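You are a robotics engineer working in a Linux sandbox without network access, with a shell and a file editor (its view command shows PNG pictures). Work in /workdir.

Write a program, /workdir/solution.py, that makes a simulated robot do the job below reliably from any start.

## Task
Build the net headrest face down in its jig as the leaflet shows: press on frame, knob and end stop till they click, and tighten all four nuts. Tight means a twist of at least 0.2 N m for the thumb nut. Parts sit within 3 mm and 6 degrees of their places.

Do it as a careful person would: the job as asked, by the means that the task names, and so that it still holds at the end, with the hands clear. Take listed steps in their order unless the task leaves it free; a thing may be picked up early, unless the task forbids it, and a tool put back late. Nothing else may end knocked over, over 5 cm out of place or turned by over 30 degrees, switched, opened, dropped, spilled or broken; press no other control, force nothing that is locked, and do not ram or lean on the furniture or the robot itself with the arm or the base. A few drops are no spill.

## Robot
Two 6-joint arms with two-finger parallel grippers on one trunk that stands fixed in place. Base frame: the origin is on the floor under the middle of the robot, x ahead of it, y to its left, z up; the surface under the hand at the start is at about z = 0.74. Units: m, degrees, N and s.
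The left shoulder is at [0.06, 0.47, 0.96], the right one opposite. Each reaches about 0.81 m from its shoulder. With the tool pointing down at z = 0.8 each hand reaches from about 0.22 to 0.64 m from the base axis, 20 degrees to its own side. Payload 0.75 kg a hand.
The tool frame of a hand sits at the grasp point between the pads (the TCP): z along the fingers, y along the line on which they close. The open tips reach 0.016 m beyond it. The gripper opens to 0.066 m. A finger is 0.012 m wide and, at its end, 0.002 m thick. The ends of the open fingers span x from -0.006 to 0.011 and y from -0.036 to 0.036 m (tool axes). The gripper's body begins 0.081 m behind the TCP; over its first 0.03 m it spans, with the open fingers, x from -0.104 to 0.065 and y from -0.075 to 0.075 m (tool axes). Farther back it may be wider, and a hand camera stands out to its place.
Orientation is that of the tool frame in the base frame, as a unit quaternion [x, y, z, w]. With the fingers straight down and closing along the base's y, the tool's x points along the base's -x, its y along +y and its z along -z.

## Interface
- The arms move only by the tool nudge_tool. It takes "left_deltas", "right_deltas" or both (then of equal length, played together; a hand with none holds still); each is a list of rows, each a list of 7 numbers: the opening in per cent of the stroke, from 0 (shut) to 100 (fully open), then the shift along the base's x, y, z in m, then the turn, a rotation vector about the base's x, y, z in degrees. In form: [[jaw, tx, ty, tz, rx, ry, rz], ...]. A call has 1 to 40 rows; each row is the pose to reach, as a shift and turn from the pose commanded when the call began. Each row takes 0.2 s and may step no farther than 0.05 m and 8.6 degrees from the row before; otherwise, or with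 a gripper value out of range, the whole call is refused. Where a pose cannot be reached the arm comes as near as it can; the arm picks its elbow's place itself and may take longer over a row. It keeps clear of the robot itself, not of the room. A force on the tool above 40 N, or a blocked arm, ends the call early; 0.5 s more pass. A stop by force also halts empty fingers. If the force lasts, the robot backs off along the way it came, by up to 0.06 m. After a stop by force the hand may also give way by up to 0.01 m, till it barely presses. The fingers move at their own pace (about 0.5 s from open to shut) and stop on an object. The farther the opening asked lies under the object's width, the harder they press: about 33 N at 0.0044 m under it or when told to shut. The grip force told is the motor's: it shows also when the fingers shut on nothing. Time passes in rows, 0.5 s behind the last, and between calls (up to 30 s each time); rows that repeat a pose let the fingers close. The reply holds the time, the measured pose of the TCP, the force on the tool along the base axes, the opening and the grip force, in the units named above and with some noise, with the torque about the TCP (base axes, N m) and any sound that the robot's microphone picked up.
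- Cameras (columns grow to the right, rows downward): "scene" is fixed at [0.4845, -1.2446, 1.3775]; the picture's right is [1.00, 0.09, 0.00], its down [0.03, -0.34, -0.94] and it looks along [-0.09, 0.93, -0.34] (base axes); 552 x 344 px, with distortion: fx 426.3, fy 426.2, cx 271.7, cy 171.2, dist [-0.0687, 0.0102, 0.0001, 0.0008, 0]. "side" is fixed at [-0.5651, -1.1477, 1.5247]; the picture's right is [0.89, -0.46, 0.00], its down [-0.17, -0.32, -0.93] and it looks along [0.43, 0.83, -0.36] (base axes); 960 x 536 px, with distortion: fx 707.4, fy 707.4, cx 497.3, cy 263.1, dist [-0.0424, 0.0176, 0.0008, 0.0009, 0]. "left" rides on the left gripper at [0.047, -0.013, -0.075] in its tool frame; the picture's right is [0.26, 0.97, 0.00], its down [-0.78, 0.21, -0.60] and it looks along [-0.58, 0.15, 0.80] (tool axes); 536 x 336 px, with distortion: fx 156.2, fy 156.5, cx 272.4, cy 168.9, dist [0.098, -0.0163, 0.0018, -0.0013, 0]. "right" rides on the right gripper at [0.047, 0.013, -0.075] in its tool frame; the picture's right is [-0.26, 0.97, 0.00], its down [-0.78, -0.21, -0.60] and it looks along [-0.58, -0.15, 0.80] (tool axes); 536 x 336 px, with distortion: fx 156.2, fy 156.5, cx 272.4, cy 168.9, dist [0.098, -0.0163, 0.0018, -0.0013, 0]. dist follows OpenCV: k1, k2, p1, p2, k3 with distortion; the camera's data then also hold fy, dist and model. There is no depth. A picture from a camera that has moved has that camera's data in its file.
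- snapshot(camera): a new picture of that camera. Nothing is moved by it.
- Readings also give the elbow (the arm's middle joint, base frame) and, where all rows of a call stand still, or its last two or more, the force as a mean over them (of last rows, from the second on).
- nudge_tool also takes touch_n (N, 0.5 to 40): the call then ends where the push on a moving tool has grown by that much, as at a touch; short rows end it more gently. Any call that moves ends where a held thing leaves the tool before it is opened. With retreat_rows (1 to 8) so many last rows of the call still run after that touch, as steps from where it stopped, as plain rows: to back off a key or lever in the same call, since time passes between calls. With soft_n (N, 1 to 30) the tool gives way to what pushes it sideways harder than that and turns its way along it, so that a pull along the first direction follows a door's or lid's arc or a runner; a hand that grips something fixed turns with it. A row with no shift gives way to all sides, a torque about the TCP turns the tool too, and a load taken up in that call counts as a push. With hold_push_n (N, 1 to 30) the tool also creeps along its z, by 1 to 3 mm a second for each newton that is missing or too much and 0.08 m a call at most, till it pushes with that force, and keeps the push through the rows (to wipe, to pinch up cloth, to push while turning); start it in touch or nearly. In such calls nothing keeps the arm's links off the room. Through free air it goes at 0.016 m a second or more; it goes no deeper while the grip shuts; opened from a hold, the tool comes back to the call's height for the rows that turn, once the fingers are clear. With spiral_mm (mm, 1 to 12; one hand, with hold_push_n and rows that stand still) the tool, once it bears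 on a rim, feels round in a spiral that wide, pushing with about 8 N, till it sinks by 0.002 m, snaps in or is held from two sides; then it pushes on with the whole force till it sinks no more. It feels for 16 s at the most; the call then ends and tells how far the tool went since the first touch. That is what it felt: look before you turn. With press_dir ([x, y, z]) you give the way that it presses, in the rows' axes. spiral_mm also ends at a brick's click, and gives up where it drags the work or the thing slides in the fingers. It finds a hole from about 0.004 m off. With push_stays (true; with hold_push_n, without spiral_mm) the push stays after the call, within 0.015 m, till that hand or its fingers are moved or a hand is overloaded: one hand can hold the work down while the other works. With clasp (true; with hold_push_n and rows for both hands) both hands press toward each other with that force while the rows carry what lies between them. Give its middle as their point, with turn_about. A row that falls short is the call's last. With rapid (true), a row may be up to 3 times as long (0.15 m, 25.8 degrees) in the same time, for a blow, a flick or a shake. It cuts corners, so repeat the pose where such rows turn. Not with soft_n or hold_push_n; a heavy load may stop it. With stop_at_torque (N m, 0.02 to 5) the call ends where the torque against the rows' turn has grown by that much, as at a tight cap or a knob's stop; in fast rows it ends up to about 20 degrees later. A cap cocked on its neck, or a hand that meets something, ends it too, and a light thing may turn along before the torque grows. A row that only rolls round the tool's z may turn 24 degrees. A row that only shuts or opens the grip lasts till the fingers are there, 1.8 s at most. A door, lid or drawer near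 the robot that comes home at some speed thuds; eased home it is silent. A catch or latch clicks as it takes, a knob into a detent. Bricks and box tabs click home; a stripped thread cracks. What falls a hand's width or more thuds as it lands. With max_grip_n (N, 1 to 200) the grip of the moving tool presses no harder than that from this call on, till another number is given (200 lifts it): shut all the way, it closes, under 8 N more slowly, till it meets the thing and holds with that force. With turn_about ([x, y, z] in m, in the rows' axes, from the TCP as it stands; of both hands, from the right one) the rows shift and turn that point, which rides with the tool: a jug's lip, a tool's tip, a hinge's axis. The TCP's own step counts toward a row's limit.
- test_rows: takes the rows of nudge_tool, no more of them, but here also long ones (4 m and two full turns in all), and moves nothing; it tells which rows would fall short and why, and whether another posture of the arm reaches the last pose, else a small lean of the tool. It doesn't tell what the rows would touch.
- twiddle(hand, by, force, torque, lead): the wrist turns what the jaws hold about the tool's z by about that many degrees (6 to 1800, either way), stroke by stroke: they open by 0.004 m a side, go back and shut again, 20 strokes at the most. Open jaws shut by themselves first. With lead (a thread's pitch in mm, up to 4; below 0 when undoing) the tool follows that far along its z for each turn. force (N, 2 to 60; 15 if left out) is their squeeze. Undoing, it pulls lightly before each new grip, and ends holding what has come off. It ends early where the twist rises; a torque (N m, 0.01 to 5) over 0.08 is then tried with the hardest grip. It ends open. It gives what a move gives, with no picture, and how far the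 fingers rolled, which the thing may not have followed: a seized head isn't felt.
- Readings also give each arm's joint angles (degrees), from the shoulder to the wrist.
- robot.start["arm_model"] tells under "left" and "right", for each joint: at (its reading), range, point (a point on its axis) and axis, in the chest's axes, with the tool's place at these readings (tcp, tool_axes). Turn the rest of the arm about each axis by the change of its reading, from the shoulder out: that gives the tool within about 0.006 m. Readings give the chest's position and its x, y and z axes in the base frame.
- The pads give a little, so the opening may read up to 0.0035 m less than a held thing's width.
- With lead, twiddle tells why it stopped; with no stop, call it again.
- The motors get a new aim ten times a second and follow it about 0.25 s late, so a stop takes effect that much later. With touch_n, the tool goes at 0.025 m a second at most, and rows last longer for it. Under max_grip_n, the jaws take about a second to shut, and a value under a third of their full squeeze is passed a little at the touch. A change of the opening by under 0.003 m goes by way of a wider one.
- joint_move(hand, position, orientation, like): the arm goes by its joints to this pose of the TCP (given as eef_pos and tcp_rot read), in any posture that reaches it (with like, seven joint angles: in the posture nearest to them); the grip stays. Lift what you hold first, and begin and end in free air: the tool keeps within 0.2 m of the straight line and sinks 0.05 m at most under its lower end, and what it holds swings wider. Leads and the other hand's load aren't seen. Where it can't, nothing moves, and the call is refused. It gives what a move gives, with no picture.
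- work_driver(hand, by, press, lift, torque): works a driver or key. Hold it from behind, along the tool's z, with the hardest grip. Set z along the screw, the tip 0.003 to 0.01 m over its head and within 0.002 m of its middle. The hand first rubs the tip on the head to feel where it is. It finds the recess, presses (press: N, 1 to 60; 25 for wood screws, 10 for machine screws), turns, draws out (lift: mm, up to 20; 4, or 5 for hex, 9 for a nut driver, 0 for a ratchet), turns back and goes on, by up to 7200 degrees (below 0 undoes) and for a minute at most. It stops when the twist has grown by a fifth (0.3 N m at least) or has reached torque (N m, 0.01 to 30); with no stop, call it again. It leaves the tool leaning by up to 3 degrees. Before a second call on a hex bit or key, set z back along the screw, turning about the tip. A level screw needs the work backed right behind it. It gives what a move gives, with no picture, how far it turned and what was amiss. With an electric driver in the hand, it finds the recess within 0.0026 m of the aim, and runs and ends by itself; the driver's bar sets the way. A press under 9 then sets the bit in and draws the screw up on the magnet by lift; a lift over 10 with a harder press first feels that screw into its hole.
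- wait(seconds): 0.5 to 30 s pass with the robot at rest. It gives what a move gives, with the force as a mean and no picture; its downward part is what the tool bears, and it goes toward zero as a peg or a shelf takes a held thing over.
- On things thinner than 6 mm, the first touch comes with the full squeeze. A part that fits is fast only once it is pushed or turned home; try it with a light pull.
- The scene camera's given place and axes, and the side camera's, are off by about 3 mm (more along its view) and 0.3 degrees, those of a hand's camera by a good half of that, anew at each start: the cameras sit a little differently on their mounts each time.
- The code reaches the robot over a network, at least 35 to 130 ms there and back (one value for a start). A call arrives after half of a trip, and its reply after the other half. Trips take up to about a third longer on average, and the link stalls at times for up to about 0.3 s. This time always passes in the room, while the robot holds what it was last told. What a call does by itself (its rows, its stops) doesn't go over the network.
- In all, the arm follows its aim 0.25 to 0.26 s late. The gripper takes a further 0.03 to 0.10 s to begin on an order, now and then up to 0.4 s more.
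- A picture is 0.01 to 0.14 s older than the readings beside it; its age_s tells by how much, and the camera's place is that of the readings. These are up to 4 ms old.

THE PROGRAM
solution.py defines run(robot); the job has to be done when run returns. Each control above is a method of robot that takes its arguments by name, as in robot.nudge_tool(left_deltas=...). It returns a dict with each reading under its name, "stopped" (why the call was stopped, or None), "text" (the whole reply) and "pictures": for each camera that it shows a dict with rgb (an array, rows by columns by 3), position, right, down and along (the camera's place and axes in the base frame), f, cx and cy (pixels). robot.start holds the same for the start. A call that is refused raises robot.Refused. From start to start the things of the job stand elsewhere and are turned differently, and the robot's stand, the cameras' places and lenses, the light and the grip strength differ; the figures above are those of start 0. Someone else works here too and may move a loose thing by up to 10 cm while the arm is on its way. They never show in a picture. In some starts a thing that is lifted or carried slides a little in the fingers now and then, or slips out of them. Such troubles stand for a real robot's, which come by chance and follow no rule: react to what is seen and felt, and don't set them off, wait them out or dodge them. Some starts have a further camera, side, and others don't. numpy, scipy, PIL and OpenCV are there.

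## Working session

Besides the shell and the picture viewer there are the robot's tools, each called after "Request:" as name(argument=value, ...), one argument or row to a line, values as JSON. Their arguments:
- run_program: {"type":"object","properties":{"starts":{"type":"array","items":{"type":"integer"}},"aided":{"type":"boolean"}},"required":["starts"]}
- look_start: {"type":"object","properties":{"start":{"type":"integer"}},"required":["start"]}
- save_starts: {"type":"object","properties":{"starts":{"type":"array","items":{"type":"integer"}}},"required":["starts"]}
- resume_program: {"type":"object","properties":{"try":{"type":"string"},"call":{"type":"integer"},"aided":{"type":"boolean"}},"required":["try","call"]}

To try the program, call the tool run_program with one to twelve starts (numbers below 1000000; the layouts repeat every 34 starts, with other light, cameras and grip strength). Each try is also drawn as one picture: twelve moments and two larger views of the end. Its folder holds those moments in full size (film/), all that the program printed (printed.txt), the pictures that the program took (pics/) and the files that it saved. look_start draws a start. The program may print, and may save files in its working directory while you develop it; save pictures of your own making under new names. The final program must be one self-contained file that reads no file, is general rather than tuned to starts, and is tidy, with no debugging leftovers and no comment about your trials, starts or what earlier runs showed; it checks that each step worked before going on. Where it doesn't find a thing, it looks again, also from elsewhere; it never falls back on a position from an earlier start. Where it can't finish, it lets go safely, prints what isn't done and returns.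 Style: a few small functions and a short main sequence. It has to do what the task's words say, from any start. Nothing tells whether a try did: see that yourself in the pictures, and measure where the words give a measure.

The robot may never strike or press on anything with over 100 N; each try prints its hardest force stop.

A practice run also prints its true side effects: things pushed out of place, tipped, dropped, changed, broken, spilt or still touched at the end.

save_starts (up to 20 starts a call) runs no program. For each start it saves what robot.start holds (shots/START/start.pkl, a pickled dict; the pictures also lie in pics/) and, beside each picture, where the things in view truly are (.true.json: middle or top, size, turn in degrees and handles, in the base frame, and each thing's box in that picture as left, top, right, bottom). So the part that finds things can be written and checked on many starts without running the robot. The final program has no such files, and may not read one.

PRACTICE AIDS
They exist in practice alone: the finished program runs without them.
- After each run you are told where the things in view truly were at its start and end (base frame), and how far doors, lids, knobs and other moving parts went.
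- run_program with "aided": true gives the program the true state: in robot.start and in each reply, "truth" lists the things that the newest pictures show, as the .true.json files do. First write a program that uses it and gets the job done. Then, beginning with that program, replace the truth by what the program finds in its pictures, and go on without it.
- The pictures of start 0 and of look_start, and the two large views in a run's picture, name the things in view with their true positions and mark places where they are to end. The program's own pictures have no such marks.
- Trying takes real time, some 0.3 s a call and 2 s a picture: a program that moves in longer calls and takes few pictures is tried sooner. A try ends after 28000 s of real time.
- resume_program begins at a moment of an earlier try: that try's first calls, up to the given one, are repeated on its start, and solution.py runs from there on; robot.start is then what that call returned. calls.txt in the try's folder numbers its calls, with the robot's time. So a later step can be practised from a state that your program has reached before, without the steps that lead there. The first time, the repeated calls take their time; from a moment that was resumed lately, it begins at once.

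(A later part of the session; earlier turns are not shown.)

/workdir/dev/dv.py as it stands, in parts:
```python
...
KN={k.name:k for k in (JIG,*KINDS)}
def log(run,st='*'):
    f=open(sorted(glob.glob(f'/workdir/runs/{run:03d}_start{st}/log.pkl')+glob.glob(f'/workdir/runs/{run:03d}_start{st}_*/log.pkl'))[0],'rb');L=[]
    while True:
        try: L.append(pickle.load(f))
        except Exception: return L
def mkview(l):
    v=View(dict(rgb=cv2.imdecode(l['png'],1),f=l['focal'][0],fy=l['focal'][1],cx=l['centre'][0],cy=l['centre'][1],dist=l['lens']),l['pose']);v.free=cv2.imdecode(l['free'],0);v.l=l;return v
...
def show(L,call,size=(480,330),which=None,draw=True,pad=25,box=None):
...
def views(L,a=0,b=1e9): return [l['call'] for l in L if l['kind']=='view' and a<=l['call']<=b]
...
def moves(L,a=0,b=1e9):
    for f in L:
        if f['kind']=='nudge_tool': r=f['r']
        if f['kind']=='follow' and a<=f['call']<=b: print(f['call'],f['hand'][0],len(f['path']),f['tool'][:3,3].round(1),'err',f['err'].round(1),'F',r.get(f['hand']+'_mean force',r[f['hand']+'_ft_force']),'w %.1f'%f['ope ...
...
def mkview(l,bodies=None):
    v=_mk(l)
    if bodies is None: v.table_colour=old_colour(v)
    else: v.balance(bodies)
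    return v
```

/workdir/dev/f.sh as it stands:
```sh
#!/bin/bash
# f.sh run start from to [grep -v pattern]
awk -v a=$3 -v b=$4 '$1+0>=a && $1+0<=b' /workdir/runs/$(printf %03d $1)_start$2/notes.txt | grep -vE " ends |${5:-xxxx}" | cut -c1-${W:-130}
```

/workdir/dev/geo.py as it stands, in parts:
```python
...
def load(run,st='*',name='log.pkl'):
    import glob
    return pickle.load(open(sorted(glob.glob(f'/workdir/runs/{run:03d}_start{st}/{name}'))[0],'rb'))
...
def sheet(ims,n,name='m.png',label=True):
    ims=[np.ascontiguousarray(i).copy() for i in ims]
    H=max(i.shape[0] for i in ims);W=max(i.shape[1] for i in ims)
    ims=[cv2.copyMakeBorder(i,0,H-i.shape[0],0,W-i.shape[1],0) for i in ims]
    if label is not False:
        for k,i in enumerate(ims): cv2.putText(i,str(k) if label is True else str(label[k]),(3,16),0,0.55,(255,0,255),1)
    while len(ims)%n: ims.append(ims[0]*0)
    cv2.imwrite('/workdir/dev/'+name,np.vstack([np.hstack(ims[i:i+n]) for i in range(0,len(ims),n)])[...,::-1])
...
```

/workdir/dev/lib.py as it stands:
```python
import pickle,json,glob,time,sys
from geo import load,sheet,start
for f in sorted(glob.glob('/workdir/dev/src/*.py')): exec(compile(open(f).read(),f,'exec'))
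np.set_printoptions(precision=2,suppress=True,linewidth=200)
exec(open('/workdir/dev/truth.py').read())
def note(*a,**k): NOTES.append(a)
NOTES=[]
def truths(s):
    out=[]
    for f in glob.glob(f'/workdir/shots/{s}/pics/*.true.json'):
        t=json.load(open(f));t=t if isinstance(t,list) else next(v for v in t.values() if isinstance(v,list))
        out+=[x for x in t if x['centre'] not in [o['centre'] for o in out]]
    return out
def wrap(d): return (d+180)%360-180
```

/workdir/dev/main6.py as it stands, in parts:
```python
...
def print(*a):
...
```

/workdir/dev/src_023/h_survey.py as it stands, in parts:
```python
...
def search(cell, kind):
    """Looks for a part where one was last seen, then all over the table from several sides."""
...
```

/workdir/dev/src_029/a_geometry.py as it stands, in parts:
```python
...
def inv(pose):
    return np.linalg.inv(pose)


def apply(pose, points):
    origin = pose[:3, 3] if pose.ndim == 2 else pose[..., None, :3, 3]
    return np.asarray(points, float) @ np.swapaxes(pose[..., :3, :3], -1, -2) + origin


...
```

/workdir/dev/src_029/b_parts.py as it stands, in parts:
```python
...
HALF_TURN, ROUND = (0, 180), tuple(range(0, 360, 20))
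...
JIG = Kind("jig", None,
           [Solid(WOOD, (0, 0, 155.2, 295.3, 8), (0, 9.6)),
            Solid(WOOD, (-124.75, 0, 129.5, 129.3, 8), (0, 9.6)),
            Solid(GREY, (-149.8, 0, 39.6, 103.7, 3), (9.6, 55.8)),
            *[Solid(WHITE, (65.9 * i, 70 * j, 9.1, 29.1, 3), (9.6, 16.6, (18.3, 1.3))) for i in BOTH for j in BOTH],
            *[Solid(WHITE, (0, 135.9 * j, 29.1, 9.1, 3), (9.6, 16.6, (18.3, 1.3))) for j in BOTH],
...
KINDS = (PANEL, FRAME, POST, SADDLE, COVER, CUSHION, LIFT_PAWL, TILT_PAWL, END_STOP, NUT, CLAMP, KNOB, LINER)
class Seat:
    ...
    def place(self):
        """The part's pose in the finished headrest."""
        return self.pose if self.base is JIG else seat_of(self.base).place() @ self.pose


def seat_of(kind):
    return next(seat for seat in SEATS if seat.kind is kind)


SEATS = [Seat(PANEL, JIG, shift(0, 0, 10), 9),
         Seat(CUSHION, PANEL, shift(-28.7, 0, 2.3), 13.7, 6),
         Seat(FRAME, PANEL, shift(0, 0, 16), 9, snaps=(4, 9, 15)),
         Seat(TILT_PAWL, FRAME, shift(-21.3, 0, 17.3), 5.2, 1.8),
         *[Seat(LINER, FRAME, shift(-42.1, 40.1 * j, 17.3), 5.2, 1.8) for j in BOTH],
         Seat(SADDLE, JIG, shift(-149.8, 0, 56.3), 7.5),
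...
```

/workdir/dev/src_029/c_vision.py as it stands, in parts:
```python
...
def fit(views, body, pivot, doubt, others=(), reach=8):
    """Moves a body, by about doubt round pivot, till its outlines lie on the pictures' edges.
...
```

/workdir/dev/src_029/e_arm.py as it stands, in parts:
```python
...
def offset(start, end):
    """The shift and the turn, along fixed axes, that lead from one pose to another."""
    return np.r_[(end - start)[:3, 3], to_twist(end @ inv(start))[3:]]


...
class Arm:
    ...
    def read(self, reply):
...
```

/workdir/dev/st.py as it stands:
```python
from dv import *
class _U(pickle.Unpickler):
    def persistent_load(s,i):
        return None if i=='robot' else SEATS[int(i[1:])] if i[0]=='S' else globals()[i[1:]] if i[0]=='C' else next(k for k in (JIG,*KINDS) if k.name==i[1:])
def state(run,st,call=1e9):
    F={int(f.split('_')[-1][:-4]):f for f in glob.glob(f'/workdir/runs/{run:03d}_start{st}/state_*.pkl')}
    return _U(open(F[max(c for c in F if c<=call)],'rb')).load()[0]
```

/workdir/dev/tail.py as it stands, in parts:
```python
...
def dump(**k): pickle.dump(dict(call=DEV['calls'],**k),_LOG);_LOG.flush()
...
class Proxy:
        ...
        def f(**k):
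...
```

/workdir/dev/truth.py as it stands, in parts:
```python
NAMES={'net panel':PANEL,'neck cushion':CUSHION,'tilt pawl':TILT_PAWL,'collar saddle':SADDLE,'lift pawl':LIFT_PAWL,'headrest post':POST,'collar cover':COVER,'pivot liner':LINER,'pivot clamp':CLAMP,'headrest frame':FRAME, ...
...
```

```bash
cd /workdir/dev; cat > e.py <<'E'
from st import *
L=log(29,76)
for a,b in ((181,189),(278,286),(489,495)):
  moves(L,a,b)
  for l in L:
    if l['kind']=='follow' and l['call']==b: print('trim',l['trim'].round(2),l['q'].round(1),(l['q']-l['path'][-1]).round(2))
E
python e.py; W=120 ./f.sh 29 76 476 503 "seen|at grip"|tail -13
```

```text
181 l 2 [-30.3  -0.7  83. ] err [-0.6 -1.2  2.1 -0.  -0.1 -0. ] F [0.7, -0.7, 2.6] w 22.9
183 l 4 [-28.8   1.8  74.7] err [-0.1 -0.5  0.6 -0.3 -0.1  0.4] F [-7.6, 8.0, 2.7] w 22.9
184 l 1 [-28.5   0.9  78.4] err [ 0.2 -0.9  0.6 -0.1  0.2  0.2] F [1.1, -1.1, -5.0] w 22.9
186 l 11 [-28.1   0.5  78.6] err [ 1.3 -2.1  3.1 -0.4 -0.3  0.1] F [3.0, -3.0, -4.1] w 22.9
189 l 5 [-28.2  -0.6 118.7] err [ 0.1 -0.4 -0.5 -0.2  0.1  0.2] F [2.6, -2.2, -5.4] w 30.9
trim [-0.   -0.08 -0.11 -0.09  0.04 -0.  ] [-49.3  51.7  55.1  32.2  44.1 112.4] [ 0.    0.11 -0.15 -0.1   0.02 -0.23]
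278 r 2 [-43.7 -48.6  85.1] err [-0.3 -1.3 -4.  -0.4  0.5  0.1] F [-9.3, -9.0, 1.3] w 23.3
280 r 2 [-42.7 -46.6  80.9] err [ 0.5  0.3  0.3  0.2 -0.3  0.1] F [1.6, 1.0, 1.7] w 23.3
282 r 4 [-40.8 -46.   74.1] err [ 2.5  0.6  3.9  0.2 -0.6 -0.1] F [-9.7, -8.6, 2.1] w 23.3
283 r 1 [-41.6 -45.   74.5] err [-0.7  1.   0.7  0.2 -0.1  0.1] F [-11.6, -9.2, 1.7] w 23.3
286 r 5 [-40.3 -44.4 117.8] err [ 0.3  0.3  0.8 -0.1 -0.2  0.3] F [4.5, 3.8, -3.1] w 31.4
trim [ 0.06  0.08 -0.32 -0.17  0.2   0.16] [ 39.8  58.7  36.5  11.2  65.5 120.5] [ 0.02  0.18 -0.52 -0.12  0.34 -0.23]
489 r 2 [-109.9   -5.9  119. ] err [-1.4 -1.9 -8.3 -0.6  0.3 -0.1] F [-0.1, -2.3, -1.5] w 44.2
491 r 3 [-107.8   -4.7  115.9] err [-1.4  2.4  1.9  0.2 -0.1  0. ] F [11.0, 15.7, -1.9] w 44.2
492 r 4 [-104.9   -2.3  113.3] err [ 2.9  2.4 12.4  0.8 -0.9  0.1] F [-1.9, -3.6, 10.8] w 44.0
495 r 5 [-105.1   -0.6  151.2] err [ 0.2  1.2 -0.1  0.3 -0.1  0.3] F [0.6, 1.7, -2.4] w 52.0
trim [ 0.    0.01 -0.4  -0.03 -0.02 -0.16] [ 53.   57.3  31.4 -11.9  75.1  49.5] [ 0.   -0.03  0.13  0.14 -0.42 -0.2 ]
482 1269s width 44.20 45.24 [-0.1 0.3 -0.2 -0.2 -0.2 0.1]
484 1270s held [0.2 0.2 -0.0 0.2 0.2 0.2] 0.75 [0.2 0.2 -0.0 0.2 0.3 0.2] 0.75
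486 1278s held [0.2 0.2 -0.1 -0.2 0.3 0.3] 0.74 [0.2 0.2 -0.1 -0.3 0.3 0.3] 0.74
488 1280s held [0.2 0.2 -0.1 -0.1 0.2 0.3] 0.75 [0.2 0.2 -0.1 -0.1 0.2 0.3] 0.75
490 1282s held [0.2 0.2 -0.1 0.2 0.1 0.1] 0.74 [0.2 0.2 -0.2 0.2 0.1 0.1] 0.74
491 1284s in [0.0 0.0] [-1.3 2.6 11.0 0.2 -0.1 0.0] 16
493 1286s held [-0.9 0.3 -0.6 0.2 -0.3 0.5] 0.42 [-0.4 0.2 0.2 -2.3 10.9 0.0] 0.78
493 1286s down [-4.2 9.4 -1.2 2.7 9.6 3.4] 0.00 0
496 1290s rest [-0.6 -0.1 9.8 2.4 -0.5 7.1] 0.57
503 1313s rest [-0.4 -4.1 10.2 -7.7 0.4 6.3] 0.73
503 1313s TROUBLE the post doesn't sit right
503 1313s truth [-134.0 -5.0 87.0] 7.00 8 [52.0 122.0]
503 1313s == step 8 post cpu 214
```

```bash
cd /workdir/dev; W=130 ./f.sh 29 79 104 330 "seen|held \[|at grip|==|fallen cushion [0-9]*:"|head -48;  W=130 ./f.sh 29 69 165 183 "seen|held \[|at grip|=="
```

```text
107 296s width 27.00 28.00 [1.5 0.9 0.7 0.2 -0.5 -0.0]
117 318s in [0.0 0.0] [0.1 0.8 7.8 -0.1 0.1 -0.0] 13.70
119 320s down [0.7 0.1 4.2 -0.1 0.2 -0.1] 6 0
122 323s rest [1.7 -0.1 3.1 0.1 -1.6 -0.0] 0.94
129 347s rest [1.5 -0.1 3.0 0.1 -2.1 -0.2] 0.85
129 347s TROUBLE the cushion doesn't sit right
129 347s truth [-28.0 0.0 23.0] 0.00 0 [12.0 34.0]
145 414s found fallen cushion 1.81 [-27.6 -0.4 25.6] 3.24
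145 414s truth [-28.0 0.0 23.0] 0.00 0 [12.0 34.0]
145 414s plan cushion left 5.05 [1.7 3.2 26.5] [90.0 8.0 -172.0] [-4.2 205.8 0.0]
153 456s width 27.40 29.19 [0.1 0.3 -0.8 0.1 0.0 0.2]
172 509s found fallen cushion 1.69 [-3.8 203.9 11.0] 0.00
172 509s truth [-5.0 204.0 11.0] -87.00 0 [0.0 22.0]
172 509s plan cushion left 1.45 [0.0 1.5 24.0] [90.0 0.0 180.0] [-28.7 0.0 12.3]
181 538s width 27.00 28.00 [-0.1 0.8 -0.4 -0.0 0.2 -0.0]
190 551s in [0.0 0.0] [0.1 0.8 7.3 0.2 0.1 0.0] 13.70
192 553s down [-0.1 0.7 7.8 0.1 -0.0 0.2] 6 0
195 556s rest [-0.5 0.4 4.7 0.1 -1.6 0.2] 0.90
203 589s rest [-0.8 0.4 3.2 -0.7 -1.2 0.2] 0.87
203 589s TROUBLE the cushion doesn't sit right
203 589s truth [-28.0 0.0 23.0] 0.00 0 [12.0 34.0]
217 643s found fallen cushion 1.52 [-28.6 0.2 26.0] 1.59
217 643s truth [-28.0 0.0 23.0] 0.00 0 [12.0 34.0]
217 643s plan cushion left 4.81 [1.5 6.3 26.7] [90.0 8.0 -156.0] [-136.6 244.7 0.0]
225 677s width 27.00 29.19 [1.2 -0.6 2.1 0.2 -0.0 -0.1]
244 730s found fallen cushion 1.58 [-136.4 245.3 11.0] 0.00
244 730s truth [-138.0 245.0 11.0] 249.00 0 [0.0 22.0]
244 730s plan cushion left 2.09 [0.0 1.5 24.0] [90.0 0.0 180.0] [-28.7 0.0 12.3]
252 750s width 27.00 28.00 [0.0 -1.2 0.5 -0.2 0.1 -0.2]
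261 764s in [0.0 0.0] [0.9 -0.2 6.9 -0.1 -0.2 0.1] 13.70
263 766s down [1.9 -1.3 7.0 0.2 0.1 0.1] 6 0
266 769s rest [2.1 -0.2 4.6 -0.5 2.5 0.1] 0.88
274 800s rest [1.1 -0.3 3.1 -0.6 -2.5 -0.3] 0.86
274 800s TROUBLE the cushion doesn't sit right
274 800s truth [-27.0 0.0 23.0] 0.00 0 [12.0 34.0]
290 870s found fallen cushion 1.74 [-27.4 -0.1 25.2] 1.87
290 870s truth [-27.0 0.0 23.0] 0.00 0 [12.0 34.0]
290 870s plan cushion left 5.60 [-1.8 -1.9 27.9] [90.0 -8.0 164.0] [-68.9 221.4 0.0]
299 913s width 27.00 29.19 [-0.6 0.2 0.9 -0.1 0.1 -0.2]
318 965s found fallen cushion 1.67 [-70.4 219.1 11.0] 0.00
318 965s truth [-71.0 220.0 11.0] -50.00 0 [0.0 22.0]
318 965s plan cushion left 2.27 [0.0 3.2 24.6] [90.0 0.0 -172.0] [-28.7 0.0 12.3]
326 986s width 27.00 28.00 [-0.4 -0.3 -0.4 0.1 -0.2 0.0]
170 517s in [0.0 0.0] [0.9 -0.2 7.2 0.2 -0.0 -0.2] 13.70
172 519s down [2.0 -0.4 5.2 -0.0 0.3 0.1] 6 0
175 523s rest [1.8 -0.5 3.0 -0.6 -1.1 0.2] 0.91
182 548s rest [1.6 -0.5 3.0 -0.2 -2.5 -0.1] 0.84
182 548s TROUBLE the cushion doesn't sit right
182 548s truth [-27.0 -2.0 23.0] 0.00 0 [12.0 34.0]
```

```bash
cd /workdir/dev; W=120 ./f.sh 29 76 176 198 "seen|at grip|=="; W=120 ./f.sh 29 76 277 294 "seen|at grip|=="; cat > e.py <<'E'
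from dv import *
import re
np.set_printoptions(precision=1)
O=pickle.load(open('rel.pkl','rb'))
for k in KINDS:
    G=[o for o in O if o['kind']==k.name and not o['bad']]
    if not G: continue
    R=[]
    for o in G:
        m=re.search(r'\n%d \S+ rest \[(.*?)\] (\S+)'%(o['call']+1),open(f"../runs/{o['run']:03d}_start{o['st']}/notes.txt").read());R.append([*map(float,m[1].split()),float(m[2])])
    R=np.array(R);D=np.array([o['down'] for o in G]);p=lambda x,q=(50,90,100):np.percentile(x,q)
    print(f'{k.name:10}',len(G),'down lat',p(np.hypot(*D.T[:2])),'z',p(D[:,2],(0,50,90,100)),'ang',p(abs(D[:,3:]).max(1)),'rest z',p(R[:,2]),'ang',p(abs(R[:,3:6]).max(1)))
L=log(29,76)
sheet([show(L,c,(300,230),which=1,pad=22) for c in (182,185,187)]+[show(L,190,(300,230),which=2,pad=22)]+[show(L,c,(300,230),which=1,pad=22) for c in (279,281,284)]+[show(L,287,(300,230),which=2,pad=22)],4)
E
python e.py
```

```text
176 449s held [0.7 0.2 -0.1 -0.2 0.9 0.2] 0.92 [1.1 0.1 -1.3 -0.3 2.4 0.2] 0.93
178 452s held [0.7 0.1 -0.0 -0.2 1.2 0.1] 0.53 [1.0 0.1 -1.3 -0.6 3.9 0.6] 0.60
180 454s held [0.8 0.0 -0.3 0.1 -1.3 -0.1] 0.58 [-6.1 -0.2 5.6 0.2 7.4 0.1] 0.53
182 456s held [-3.1 -0.1 0.9 -0.2 2.4 0.2] 0.46 [-4.0 -0.0 1.9 -0.2 4.4 0.3] 0.52
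183 458s in [0.0 0.0] [-0.1 -0.6 -1.2 -0.3 -0.1 0.4] 5.20
185 460s held [0.7 0.1 -0.1 -0.0 0.3 -0.0] 0.64 [-4.2 -0.3 3.0 0.1 -0.6 0.1] 0.42
185 460s down [-0.4 0.3 5.4 -0.2 2.6 -1.5] 1.80 0
187 463s held [-2.9 -0.4 0.6 0.1 -0.2 0.1] 0.34 [-5.7 -0.2 5.3 0.2 5.1 0.2] 0.60
187 463s down [-2.3 -0.4 2.9 -0.2 2.8 -1.6] 1.80 0
190 467s rest [1.0 0.6 3.6 -1.2 5.6 0.5] 0.54
198 502s rest [-0.4 0.7 -0.5 1.7 6.2 -0.3] 0.58
198 502s TROUBLE the tilt pawl doesn't sit right
198 502s truth [-22.0 0.0 52.0] -2.00 45 [42.0 62.0]
277 731s held [-0.1 0.3 0.4 0.3 0.0 -0.6] 0.96 [-0.3 0.2 1.0 0.5 -0.4 -0.9] 0.97
279 733s held [-0.1 0.2 0.4 0.4 -0.1 -0.7] 0.95 [-0.3 0.1 0.9 0.5 -0.8 -1.1] 0.96
281 735s held [-0.2 0.2 0.5 0.3 -0.0 -0.6] 0.96 [-0.5 0.1 1.2 0.4 -0.5 -0.9] 0.97
282 737s in [0.0 0.0] [2.8 0.7 2.1 0.2 -0.6 -0.1] 5.20
284 738s held [0.0 0.2 0.2 0.3 -0.1 -0.6] 0.94 [-0.1 0.1 0.5 0.4 -0.7 -0.8] 0.95
284 738s down [1.6 1.7 2.6 0.0 -0.2 0.1] 1.80 0
287 742s rest [-1.5 1.2 -5.2 -1.6 -6.7 1.6] 0.72
294 769s rest [0.0 -0.0 0.6 0.5 -17.0 2.1] 0.73
294 769s TROUBLE the liner doesn't sit right
294 769s truth [-42.0 -40.0 54.0] 3.00 22 [42.0 66.0]
net panel  31 down lat [1.1 1.7 2.8] z [-1.9 -0.4  2.2  3.3] ang [0.8 1.6 2. ] rest z [-1.4 -0.9 -0.5] ang [0.3 1.5 1.7]
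frame      12 down lat [1.4 2.1 2.7] z [-0.9  0.8  2.6  2.9] ang [0.5 0.8 1.5] rest z [-0.2  0.3  0.7] ang [0.3 0.9 1. ]
post       28 down lat [1.2 2.9 4.3] z [-2.9  0.5  1.4  2.6] ang [0.5 0.9 1.3] rest z [0.  0.7 1.2] ang [0.7 1.9 5.6]
saddle     28 down lat [0.8 1.3 1.4] z [-0.5  0.5  0.8  1. ] ang [0.3 0.5 0.5] rest z [0.3 0.7 0.9] ang [0.5 0.9 1. ]
cover      28 down lat [1.1 1.4 1.6] z [-0.8  0.   0.4  2.4] ang [0.3 0.4 0.6] rest z [-0.2  0.2  2. ] ang [0.5 0.7 1.2]
cushion    31 down lat [1.1 2.6 4.4] z [4.  6.1 8.4 8.8] ang [0.3 0.8 2.8] rest z [2.4 3.9 6.1] ang [1.2 1.9 2.3]
lift pawl  28 down lat [0.8 1.6 2.4] z [-0.6  0.2  1.8  2.2] ang [0.9 2.6 3.3] rest z [-0.5  0.2  0.6] ang [1.4 3.5 5. ]
tilt pawl  29 down lat [0.7 1.7 4. ] z [-1.7  1.7  3.2  4.5] ang [0.7 2.6 3.5] rest z [-0.1  1.2  2.9] ang [1.8 3.1 3.9]
end stop   8 down lat [0.2 0.5 0.6] z [-1.1  0.   0.7  0.8] ang [0.8 1.1 1.3] rest z [-0.5  0.3  1.6] ang [1.6 2.9 3. ]
thumb nut  108 down lat [0.5 1.2 2.5] z [1.7 5.9 6.7 7.6] ang [0.4 1.1 2.1] rest z [0.1 1.4 2.4] ang [1.4 2.9 5.7]
clamp      56 down lat [0.6 1.1 3.8] z [-6.7 -0.9  0.6  1.9] ang [0.7 1.1 1.5] rest z [-2.2  2.   3.2] ang [3.3 5.3 7.4]
knob       7 down lat [0.7 1.8 2.5] z [-1.   0.5  1.2  1.3] ang [1.3 1.6 1.7] rest z [2.2 2.5 2.7] ang [1.9 3.1 4. ]
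liner      57 down lat [0.6 1.5 2.5] z [-0.9  1.8  3.5  4.5] ang [0.4 1.6 2.7] rest z [-0.5  0.5  1.1] ang [1.  2.6 5.7]
```

View /workdir/dev/m.png

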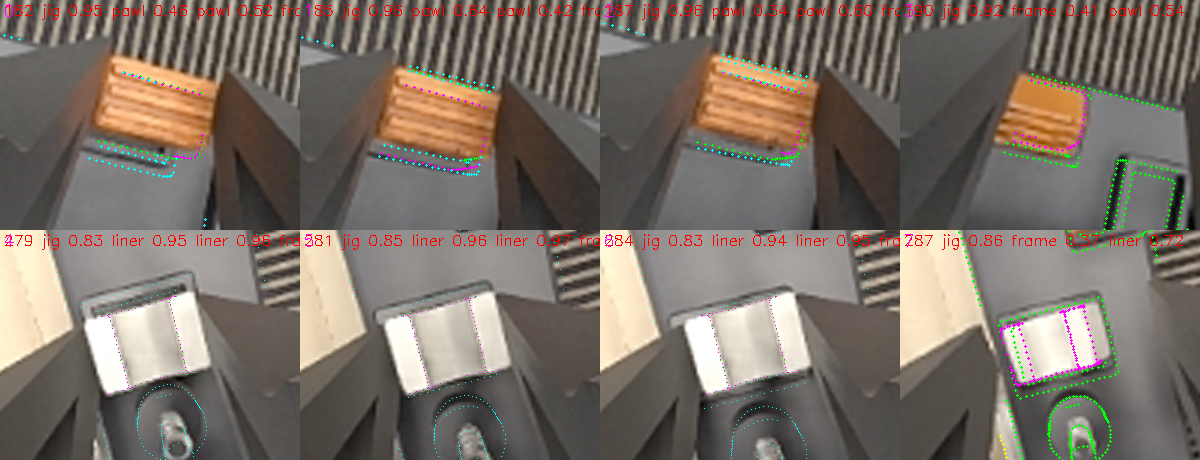

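```bash
cd /workdir/dev; W=140 ./f.sh 29 76 199 262 "seen|at grip"; cat > ends.py <<'E'
from dv import *
import os
for d in sorted(glob.glob('/workdir/runs/%s_start*'%sys.argv[1])):
    L=log(int(d.split('/')[-1][:3]),d.split('start')[-1]);S=[l for l in L if l['kind']=='survey']
    if not S: continue
    J=np.r_[np.array([t for t in S[0]['truth'] if t['name']=='headrest post'][0]['centre'][:2])*1e3+[47,395],740];last={}
    for l in L:
        for t in (l['r'].get('truth') or []) if l['kind']=='snapshot' else []:
            for i,s in enumerate(SEATS):
                e=np.array(t['centre'])*1e3-J-apply(s.place(),s.kind.middle)
                if NAMES.get(t['name']) is s.kind and np.linalg.norm(e)<14: last[i]=(e,t['tilt'],0 if s.kind.twins==ROUND else (t['yaw']+180)%180-90,l['call'])
    print(d.split('/')[-1],len(last),[(SEATS[i].kind.name,e.round(1),t,y,c) for i,(e,t,y,c) in last.items() if np.linalg.norm(e)>2.3 or t>2 or abs(y)>2.5])
E
python ends.py "02[5679]" | sed 's/array//g'
```

```text
206 535s fallen tilt pawl 42:1.38+0.10 134:1.34-0.07 138:1.40-0.07 46:1.35-0.10 [-21.9 0.3 52.5]
214 575s fallen tilt pawl 45:1.47+0.23 134:1.42-0.07 135:1.48-0.07 46:1.43-0.18 [-21.4 -0.2 52.4]
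214 575s found fallen tilt pawl 1.47 [-21.4 -0.3 52.4] 45.26
214 575s truth [-22.0 0.0 52.0] -2.00 45 [42.0 62.0]
214 575s plan tilt pawl left 2.65 [3.2 0.0 21.6] [-0.0 0.0 -172.0] [-219.2 214.3 0.0]
222 606s width 22.90 24.00 [-1.0 -0.2 1.2 0.3 0.1 -0.1]
224 608s held [0.3 -0.0 0.3 0.2 0.6 -0.3] 0.64 [-1.9 -0.0 4.5 0.2 1.6 -0.5] 0.89
226 614s held [-2.0 -0.1 0.7 0.1 -4.2 -0.1] 0.52 [-6.9 0.2 7.8 0.2 4.5 -0.5] 0.64
235 638s fallen tilt pawl 93:1.75-0.06 2:1.68+0.00 87:1.75-0.04 178:1.67-0.08 [-216.7 213.9 6.3]
241 660s fallen tilt pawl 178:1.64-0.08 93:1.69-0.24 2:1.63+0.24 87:1.63-0.04 [-216.7 213.8 7.6]
241 660s found fallen tilt pawl 1.63 [-216.1 213.8 6.7] 0.00
241 660s truth [-217.0 214.0 7.0] 16.00 0 [0.0 14.0]
241 660s plan tilt pawl left 8.56 [8.9 -1.2 22.4] [-0.0 8.0 -140.0] [-21.3 0.0 43.3]
249 678s width 23.20 24.88 [1.0 -0.2 0.9 0.0 -0.3 0.2]
251 680s held [0.1 0.1 0.0 0.0 1.0 -0.1] 0.64 [0.2 0.1 -0.1 -0.3 -2.7 0.2] 0.80
254 690s held [0.1 -0.2 0.1 0.2 0.5 -0.2] 0.79 [-6.4 0.2 6.6 -0.4 2.6 0.6] 0.48
256 692s held [0.1 0.2 -0.1 -0.0 0.6 -0.1] 0.76 [-5.1 -0.3 2.9 0.3 6.6 0.3] 0.36
258 694s held [0.2 0.1 -0.2 0.1 -0.9 -0.2] 0.79 [-5.5 0.2 5.0 0.3 -0.6 -0.6] 0.69
259 696s in [0.0 0.0] [0.5 0.8 -1.7 -0.2 0.2 0.2] 5.20
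261 698s held [0.1 0.2 -0.2 -0.1 -0.1 0.0] 0.68 [-5.4 0.0 4.4 0.3 4.1 -0.4] 0.78
261 698s down [0.4 1.4 1.6 -0.1 -0.9 -0.1] 1.80 0
025_start40 0 []
025_start43 16 [('end stop', ([1.1, 2. , 0.9]), 0, 0, 975)]
025_start46 0 []
025_start47 3 []
025_start48 16 [('knob', ([-3.9,  1. ,  2.8]), 69, 0, 1040)]
025_start51 16 []
025_start53 16 [('cover', ([-0.2,  0. ,  0. ]), 180, 0.0, 924)]
025_start54 16 []
026_start55 14 [('cushion', ([ 2.7, -2. , -0.3]), 0, 0.0, 1850), ('clamp', ([ 2.1, -1.3, -0.5]), 0, 0.0, 1850), ('thumb nut', ([ 1.1, -0.7,  6. ]), 0, 0, 1850), ('thumb nut', ([ 6.1, -2.3, 12. ]), 0, 0, 1746)]
026_start56 17 []
026_start57 14 [('thumb nut', ([-0.2,  1. ,  5.7]), 0, 0, 806)]
026_start59 16 []
026_start62 0 []
026_start64 3 []
026_start65 14 [('thumb nut', ([1.1, 1.3, 6. ]), 0, 0, 603), ('thumb nut', ([ 6.1,  0.7, 11. ]), 5, 0, 530)]
026_start70 17 []
027_start41 16 []
027_start64 17 [('thumb nut', ([1.1, 0.3, 6. ]), 0, 0, 441)]
027_start66 16 [('clamp', ([ 0.1, -0.7, -0.5]), 0, 3.0, 960)]
027_start67 5 [('cushion', ([ 2.7,  0. , -0.3]), 0, 0.0, 329)]
027_start71 18 [('cushion', ([-2.3,  1. , -0.3]), 0, 0.0, 1171)]
027_start73 16 []
029_start101 18 []
029_start68 18 [('thumb nut', ([ 1.1, -0.7,  6. ]), 0, 0, 416)]
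029_start69 13 [('cushion', ([ 2.7, -2. , -0.3]), 0, 0.0, 1005), ('thumb nut', ([ 4.1, -2.3, 12. ]), 0, 0, 687)]
029_start72 16 []
029_start76 17 [('tilt pawl', ([-0.7, -1. ,  2. ]), 45, -1.0, 1322)]
029_start78 16 []
029_start79 18 [('end stop', ([1.1, 1. , 2.9]), 1, 0, 1122)]
029_start83 16 []
029_start84 18 []
029_start86 16 [('knob', ([ 1.1, -2. ,  0.8]), 0, 0, 1016)]
029_start92 16 [('end stop', ([1.1, 1. , 2.9]), 1, 0, 823)]
029_start95 16 [('knob', ([-0.9, -2. ,  0.8]), 0, 0, 1054)]
```

```bash
cd /workdir/dev; cat > e.py <<'E'
from dv import *
np.set_printoptions(precision=1)
def cmp(run,st,a,b):
    L=log(run,st);S=[l for l in L if l['kind']=='survey']
    J=np.r_[np.array([t for t in S[0]['truth'] if t['name']=='headrest post'][0]['centre'][:2])*1e3+[47,395],740]
    for c in views(L,a,b):
        F=[f for f in L if f['kind']=='fit' and f['pic']==c];T=[l for l in L if l['kind']=='snapshot' and l['call']==c][0]['r']['truth']
        H=[f for f in F if 'track_held' in f['by']]
        if not H: continue
        k=KN[H[0]['bodies'][0][0]];m=[apply(f['move']@f['bodies'][0][1],k.middle) for f in H];j=F[0]
        tr=min((np.array(t['centre'])*1e3-J for t in T if NAMES.get(t['name']) is k),key=lambda x:np.linalg.norm(x-m[0]),default=m[0]*np.nan)
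        print(c,'est',m[0],'true-est',tr-m[0],'slid',m[1]-m[0],'%.2f %.2f'%(H[0]['share'],H[1]['share']),'by jig',apply(inv(j['move']),m[0])-m[0],'%.2f'%j['share'])
if __name__=='__main__':
  cmp(29,69,676,688);print();cmp(26,65,515,531);print();cmp(29,76,850,863);print();cmp(29,76,274,285);print();cmp(29,76,250,262)
E
cp e.py cm.py; python e.py; W=140 ./f.sh 29 76 262 266; W=140 ./f.sh 29 79 1115 1126 "held"
```

```text
678 est [-167.2  323.8   35.7] true-est [-1.8  0.2  1.3] slid [ 0.3  0.1 -0.8] 0.61 0.60 by jig [0. 0. 0.] 0.00
680 est [-44.4  63.5 111.2] true-est [-0.6 -0.5  0.8] slid [-0.   0.   0.1] 0.64 0.69 by jig [-0.2 -0.1  0. ] 0.78
682 est [-39.3  61.3 110.1] true-est [-0.7 -0.3 -0.1] slid [-0.1 -0.  -0.2] 0.66 0.65 by jig [-0.2 -0.4 -0.2] 0.69
684 est [-39.7  62.3  96.8] true-est [-0.3 -0.3  1.2] slid [-0.1  0.  -0.1] 0.69 0.73 by jig [-0.2 -0.4  0.2] 0.62
687 est [-37.4  61.9  90.9] true-est [-0.6  0.1  0.1] slid [-0.3 -0.  -0.5] 0.58 0.59 by jig [-0.5 -0.1  0. ] 0.51

515 est [-39.6  64.8  93.8] true-est [0.6 0.2 3.2] slid [ 1.6 -0.1  4.3] 0.44 0.80 by jig [-0.2 -0.1 -0.1] 0.55
518 est [-36.9  66.1  87.3] true-est [ 0.9 -0.1  2.7] slid [ 1.5 -0.2  4.1] 0.47 0.82 by jig [-0.2  0.1  0.1] 0.58
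520 est [-35.3  67.3  87.8] true-est [ 0.3 -0.3  3.2] slid [ 1.4 -0.2  4.1] 0.48 0.84 by jig [-0.2  0.   0.2] 0.56
522 est [-40.   65.4  93. ] true-est [ 1.  -0.4  3. ] slid [ 1.2 -0.1  3.3] 0.50 0.77 by jig [0.  0.1 0.3] 0.64
525 est [-36.   66.5  87.3] true-est [ 1.  -0.5  2.7] slid [ 1.4 -0.2  4.2] 0.47 0.84 by jig [-0.3 -0.1 -0.1] 0.58
527 est [-37.9  63.2  92.2] true-est [ 0.9 -0.2  2.8] slid [ 1.2 -0.   3.4] 0.56 0.78 by jig [0.  0.2 0.4] 0.57
530 est [-37.1  64.6  87.3] true-est [1.1 0.4 2.7] slid [ 2.1 -0.1  4.8] 0.45 0.77 by jig [0.  0.1 0.7] 0.60

853 est [-261.2  143.6   36.8] true-est [0.2 0.4 0.2] slid [-0.1 -0.1  0.5] 0.80 0.82 by jig [0.  0.1 0.2] 0.81
855 est [-41.6  64.7 117.6] true-est [ 0.6  0.3 -0.6] slid [ 0.1 -0.1  0.7] 0.85 0.89 by jig [ 0.4  0.3 -0.2] 0.78
857 est [-39.5  60.3 110.4] true-est [ 0.5 -0.3 -0.4] slid [ 0.1 -0.1  0.6] 0.86 0.88 by jig [ 0.3  0.3 -0.2] 0.77
859 est [-42.1  61.7 100.4] true-est [ 0.1  0.3 -0.4] slid [ 0.1 -0.1  0.7] 0.87 0.88 by jig [ 0.1  0.1 -0.1] 0.77
862 est [-41.5  61.8  91.2] true-est [ 0.5  0.2 -0.2] slid [ 0.1 -0.1  0.6] 0.86 0.89 by jig [ 0.3 -0.1  0.1] 0.77

275 est [-208.1  -56.    35. ] true-est [0.1 0.  1. ] slid [ 0.   0.  -0.9] 0.85 0.88 by jig [ 0.1 -0.1  0.1] 0.72
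277 est [-40.1 -42.5  85.6] true-est [-0.9 -0.5  0.4] slid [ 0.  -0.1 -0.6] 0.96 0.97 by jig [-0.9 -0.2  0.3] 0.86
279 est [-41.8 -42.7  67.8] true-est [-1.2 -0.3  1.2] slid [ 0.  -0.1 -0.6] 0.95 0.96 by jig [-1.  -0.4  0.6] 0.83
281 est [-40.6 -40.5  63.6] true-est [-0.4 -0.5  0.4] slid [ 0.  -0.1 -0.8] 0.96 0.97 by jig [-0.7 -0.3  0.5] 0.85
284 est [-39.6 -38.8  57.5] true-est [-0.4 -1.2  0.5] slid [ 0.  -0.1 -0.3] 0.94 0.95 by jig [-0.9 -0.6  0.5] 0.83

251 est [-217.7  214.6   36.9] true-est [0.7 0.4 1.1] slid [0.5 0.1 0.1] 0.64 0.80 by jig [0. 0. 0.] 0.00
254 est [-22.8  -1.8  83.8] true-est [-0.2 -0.2  0.2] slid [-0.7 -1.6 -9. ] 0.79 0.48 by jig [-0.2 -0.3  0.1] 0.89
256 est [-23.1  -0.3  72.4] true-est [-0.9  0.3  0.6] slid [-1.3 -0.1 -5.5] 0.76 0.36 by jig [-0.3  0.1  0. ] 0.91
258 est [-23.5   0.5  61.6] true-est [-0.5 -0.5  0.4] slid [-1.1 -1.  -7.6] 0.79 0.69 by jig [-0.1 -0.1  0.5] 0.91
261 est [-22.3  -0.6  57.7] true-est [ 0.3 -0.4  0.3] slid [-0.6 -0.8 -7. ] 0.68 0.78 by jig [0.3 0.3 0.8] 0.94
264 701s rest [-0.7 -0.3 0.2 0.3 -0.5 -0.6] 0.51
264 701s truth [-22.0 -1.0 52.0] 180.00 45 [42.0 62.0]
264 701s == step 4 liner cpu 106
264 701s plan liner right 7.09 [1.5 6.3 23.9] [90.0 8.0 -156.0] [-42.1 -40.1 43.3]
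1120 2941s in [0.0 0.0] [0.1 -0.5 2.3 0.2 0.1 -0.0] 8
1121 2945s REPLY nudge_tool None | heard: snap
1122 2945s down [0.1 -0.2 1.4 0.8 0.4 0.4] 0.00 1
1124 2949s truth [-219.0 1.0 102.0] 117.00 1 [94.0 109.0]
1124 2949s ALL DONE
1125 2956s end cpu 342
```

```bash
cd /workdir/dev; cat > fs.py <<'E'
from dv import *
import os
from multiprocessing import Pool
def one(d):
    run,st=int(d.split('/')[-1][:3]),d.split('start')[-1];L=log(run,st);S=[l for l in L if l['kind']=='survey'];O=[]
    J=np.r_[np.array([t for t in S[0]['truth'] if t['name']=='headrest post'][0]['centre'][:2])*1e3+[47,395],740]
    V={l['call']:l for l in L if l['kind']=='view'};T={l['call']:l['r'].get('truth') for l in L if l['kind']=='snapshot'};FF=collections.defaultdict(list)
    for f in L:
        if f['kind']=='fit': FF[f['pic']].append(f)
    for c,F in FF.items():
        H=[f for f in F if 'track_held' in f['by']];Z=[f for f in F if 'find_seat' in f['by'] and 'sight' in f['by']]
        if not(H and Z and T.get(c)): continue
        z=Z[0];k=KN[H[0]['bodies'][0][0]];b=KN[z['bodies'][0][0]];m=apply(H[0]['move']@H[0]['bodies'][0][1],k.middle)
        tb=[t for t in T[c] if NAMES.get(t['name']) is b];th=sorted((np.array(t['centre'])*1e3-J for t in T[c] if NAMES.get(t['name']) is k),key=lambda x:np.linalg.norm(x-m))
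        if not th or not(tb or b is JIG) or np.linalg.norm(th[0]-m)>15: continue
        bm=apply(z['bodies'][0][1],b.middle);off=np.zeros(3)
        if b is not JIG:
            off=np.array(tb[0]['centre'])*1e3-J-bm+np.radians((tb[0]['yaw']+180)%180-90)*np.cross([0,0,1],z['pivot'][:3,3]-bm);off[2]=0
        O.append(dict(run=run,st=st,call=c,kind=k.name,base=b.name,view=V[c],z=z,jig=F[0],H=H,true=th[0],m=m,off=off))
    return O
if __name__=='__main__':
    O=sum(Pool(2).map(one,sorted(glob.glob('/workdir/runs/02[79]_start*'))),[]);print(len(O))
    for o in O: o['z']['others']=[(n,p.astype('f4')) for n,p in o['z']['others']];o['jig']={k:o['jig'][k] for k in ('move','share')}
    pickle.dump(O,open('fs.pkl','wb'))
E
python fs.py; ls -la fs.pkl; cat > e.py <<'E'
from dv import *
np.set_printoptions(precision=1)
O=pickle.load(open('fs.pkl','rb'));p=lambda x:np.percentile(x,(50,90,99))
for key in dict.fromkeys((o['kind'],o['base']) for o in O):
    G=[o for o in O if (o['kind'],o['base'])==key]
    mv=np.array([(o['z']['move']@o['z']['pivot']-o['z']['pivot'])[:3,3] for o in G]);off=np.array([o['off'] for o in G]);he=np.array([o['m']-o['true'] for o in G])
    jc=np.array([(apply(inv(o['jig']['move']),o['m'])-o['m'])*(o['jig']['share']>.45) for o in G]);n=lambda e:np.hypot(*e.T[:2])
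    print(f'{key[0]:10}{key[1]:10}',len(G),'sh %.2f'%np.median([o['z']['share'] for o in G]),'|z|',p(abs(mv[:,2])),'cur',p(n(he-mv+off)),'nom',p(n(he+off)),'jig',p(n(he+jc+off)),'off',np.median(off,0)[:2])
E
python e.py
```

```text
1340
-rw-r--r-- 1 agent agent 359637187 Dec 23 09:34 fs.pkl
net panel jig        85 sh 0.76 |z| [0.4 0.7 1. ] cur [1.1 1.7 2.3] nom [1.1 1.7 2.1] jig [1.1 1.8 2.2] off [0. 0.]
cushion   net panel  99 sh 0.77 |z| [1.2 1.6 1.7] cur [1.  1.9 3.3] nom [1.5 2.3 2.8] jig [1.6 2.5 3.3] off [ 1. -1.]
frame     net panel  72 sh 0.85 |z| [0.1 0.3 0.7] cur [1.2 2.8 4.2] nom [1.3 2.2 2.5] jig [1.4 2.3 3.5] off [ 0.  -0.5]
tilt pawl frame      101 sh 0.55 |z| [1.2 3.3 3.5] cur [0.6 1.6 3.4] nom [1.  2.6 3.6] jig [1.  2.5 3.9] off [0.4 0.3]
liner     frame      173 sh 0.59 |z| [0.9 2.4 3. ] cur [0.7 1.5 3. ] nom [1.5 2.7 3.8] jig [1.4 2.7 3.8] off [0.4 0.6]
saddle    jig        75 sh 0.71 |z| [0.  0.1 0.3] cur [0.9 1.6 1.8] nom [0.8 1.4 1.8] jig [0.9 1.4 1.8] off [0. 0.]
lift pawl saddle     92 sh 0.74 |z| [0.3 0.8 1.1] cur [0.7 1.4 1.7] nom [0.9 2.  2.8] jig [1.  2.2 2.6] off [-0.2  1. ]
post      frame      74 sh 0.56 |z| [0.4 1.4 1.9] cur [0.9 3.4 5. ] nom [1.9 2.8 3.3] jig [1.6 2.6 3.2] off [0.3 0.7]
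clamp     frame      175 sh 0.53 |z| [0.7 2.4 2.9] cur [0.8 2.9 5.2] nom [1.5 2.9 6.6] jig [1.4 2.9 6.8] off [0.3 0.6]
cover     saddle     69 sh 0.00 |z| [0.  0.1 0.4] cur [0.9 1.8 2.1] nom [1.  1.8 2.1] jig [0.9 1.7 2.1] off [-0.2  0. ]
thumb nut frame      88 sh 0.56 |z| [0.8 2.  2.5] cur [1.  2.8 4.4] nom [1.5 2.6 3.4] jig [1.5 2.7 3.7] off [-0.3  0.8]
thumb nut saddle     107 sh 0.68 |z| [0.  0.3 0.8] cur [1.1 1.9 3.3] nom [0.8 1.5 1.9] jig [0.8 1.4 2.1] off [-0.2  0. ]
knob      post       64 sh 0.73 |z| [0.2 0.5 1.1] cur [0.9 1.4 1.7] nom [1.2 2.  2.5] jig [1.4 2.1 3. ] off [-0.8 -0.7]
end stop  post       66 sh 0.59 |z| [0.1 0.3 0.7] cur [0.7 1.3 1.6] nom [1.2 2.1 3. ] jig [1.4 2.3 2.9] off [0.2 0. ]
```

```bash
cd /workdir/dev; cat > e.py <<'E'
from dv import *
from multiprocessing import Pool
np.set_printoptions(precision=1)
O=pickle.load(open('fs.pkl','rb'));p=lambda x:np.percentile(x,(50,90,100))
VAR={'cur':([1.1,1.1,.4,.15,.15,.5],6),'flat':([1.1,1.1,.1,.05,.05,.4],6),'tight':([.7,.7,.2,.05,.05,.3],4)}
def one(i):
    o=O[i];z=o['z'];b=KN[o['base']];v=mkview(o['view']);v.pose=z['pose'];P0=z['bodies'][0][1];P=np.eye(4) if b is JIG else seat_of(b).place()
    oth=[(KN[n].shape,seat_of(KN[n]).place() if n=='frame' and np.abs(q[:2,3]).max()<10 and o['kind']!='frame' else q.astype(float)) for n,q in z['others']]
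    off=o['off']+(apply(P0,b.middle)-apply(P,b.middle))*[1,1,0];R={'off':off,'pose':offset(P,P0)}
    for n,(d,r) in VAR.items():
        mv,sh,_=fit([v],(b.shape,P),z['pivot'],d,oth,r);R[n]=(mv@z['pivot']-z['pivot'])[:3,3];R[n+'s']=sh
    return R
R=Pool(2).map(one,range(len(O)))
for key in dict.fromkeys((o['kind'],o['base']) for o in O):
    G=[(o,r) for o,r in zip(O,R) if (o['kind'],o['base'])==key];he=np.array([o['m']-o['true']+r['off'] for o,r in G]);n=lambda e:np.hypot(*e.T[:2]);A=lambda k:np.array([r[k] for o,r in G])
    print(f'{key[0]:10}{key[1][-6:]:7}','%.2f'%np.median(A('curs')),'z',np.percentile(A('cur')[:,2],(0,50,100)),'nom',p(n(he)),*[f'{k} {p(n(he-A(k)))}' for k in VAR],'held z',np.percentile(he[:,2],(1,50,99)))
print({(o['st']):r['pose'][2].round(1) for o,r in zip(O,R) if o['base']=='frame'})
E
python e.py | sed 's/np.float64//g'
```

```text
net panel jig     0.76 z [-0.9 -0.4  1.1] nom [1.1 1.7 2.3] cur [1.1 1.7 2.3] flat [1.1 1.7 2.3] tight [1.1 1.6 2.2] held z [-7.7 -2.1 -0.6]
cushion    panel  0.77 z [-1.8 -1.2  1. ] nom [1.5 2.3 2.9] cur [1.  1.9 4.8] flat [1.5 2.6 4.5] tight [1.  1.9 4.4] held z [0.3 1.9 2.9]
frame      panel  0.85 z [-0.8 -0.1  0.4] nom [1.3 2.2 2.7] cur [1.2 2.8 4.5] flat [1.3 3.  4.6] tight [1.2 2.6 3.5] held z [-0.4  0.4  5.1]
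tilt pawl frame   0.59 z [-1.2 -0.3  0.3] nom [1.4 2.1 3. ] cur [0.6 1.1 2.9] flat [0.6 1.1 2.9] tight [0.6 1.2 2.8] held z [-4.3 -0.4  0.9]
liner     frame   0.60 z [-1.2 -0.2  0.9] nom [1.5 2.2 3.2] cur [0.7 1.4 2.1] flat [0.7 1.4 2.2] tight [0.7 1.3 2.1] held z [-2.3 -0.6  0.9]
saddle    jig     0.71 z [-0.2  0.   0.3] nom [0.8 1.4 1.8] cur [0.9 1.6 1.8] flat [0.9 1.5 1.9] tight [0.8 1.3 1.8] held z [-0.6  0.6  1.6]
lift pawl saddle  0.74 z [-0.6  0.3  1.2] nom [0.9 2.  2.8] cur [0.7 1.4 2.1] flat [0.7 1.2 1.9] tight [0.6 1.4 2. ] held z [-1.5 -0.1  2.2]
post      frame   0.59 z [-0.5 -0.   0.7] nom [1.8 2.6 3.7] cur [0.7 1.6 3.7] flat [0.8 1.6 3.7] tight [0.7 1.6 2.6] held z [-1.5  0.5  1.5]
clamp     frame   0.57 z [-1.7 -0.3  0.4] nom [1.5 2.9 9. ] cur [0.8 2.6 9.8] flat [0.8 2.5 7.3] tight [0.8 2.1 8.1] held z [-6.3 -1.2  1.1]
cover     saddle  0.00 z [-0.4  0.   0.5] nom [1.  1.8 2.3] cur [0.9 1.8 2.3] flat [0.9 1.8 2.3] tight [0.9 1.8 2.3] held z [-0.6  0.2  1. ]
thumb nut frame   0.58 z [-1.  -0.4  0. ] nom [1.3 2.  3.2] cur [0.8 1.5 3.4] flat [0.8 1.6 3.4] tight [0.7 1.6 3.1] held z [-0.9  0.3  1.7]
thumb nut saddle  0.68 z [-0.3  0.   0.8] nom [0.8 1.5 1.9] cur [1.1 1.9 3.6] flat [1.1 1.8 3.1] tight [1.  1.6 2.1] held z [-1.2  0.3  1.6]
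knob      post    0.73 z [-0.8 -0.1  1.8] nom [1.2 2.  2.6] cur [0.9 1.4 2. ] flat [0.9 1.4 1.6] tight [0.9 1.4 1.6] held z [-0.7  0.3  1.5]
end stop  post    0.59 z [-0.5  0.   0.9] nom [1.2 2.1 3.5] cur [0.7 1.3 1.6] flat [0.7 1.3 1.8] tight [0.8 1.3 3.8] held z [-1.6 -0.3  1. ]
{'41': (0.5), '64': (0.4), '66': (0.2), '67': (1.7), '71': (2.5), '73': (0.5), '101': (1.0), '68': (1.1), '69': (3.4), '72': (0.2), '76': (6.8), '78': (3.1), '79': (0.1), '83': (2.8), '84': (1.4), '86': (-0.1), '92': (0.3), '95': (0.4)}
```

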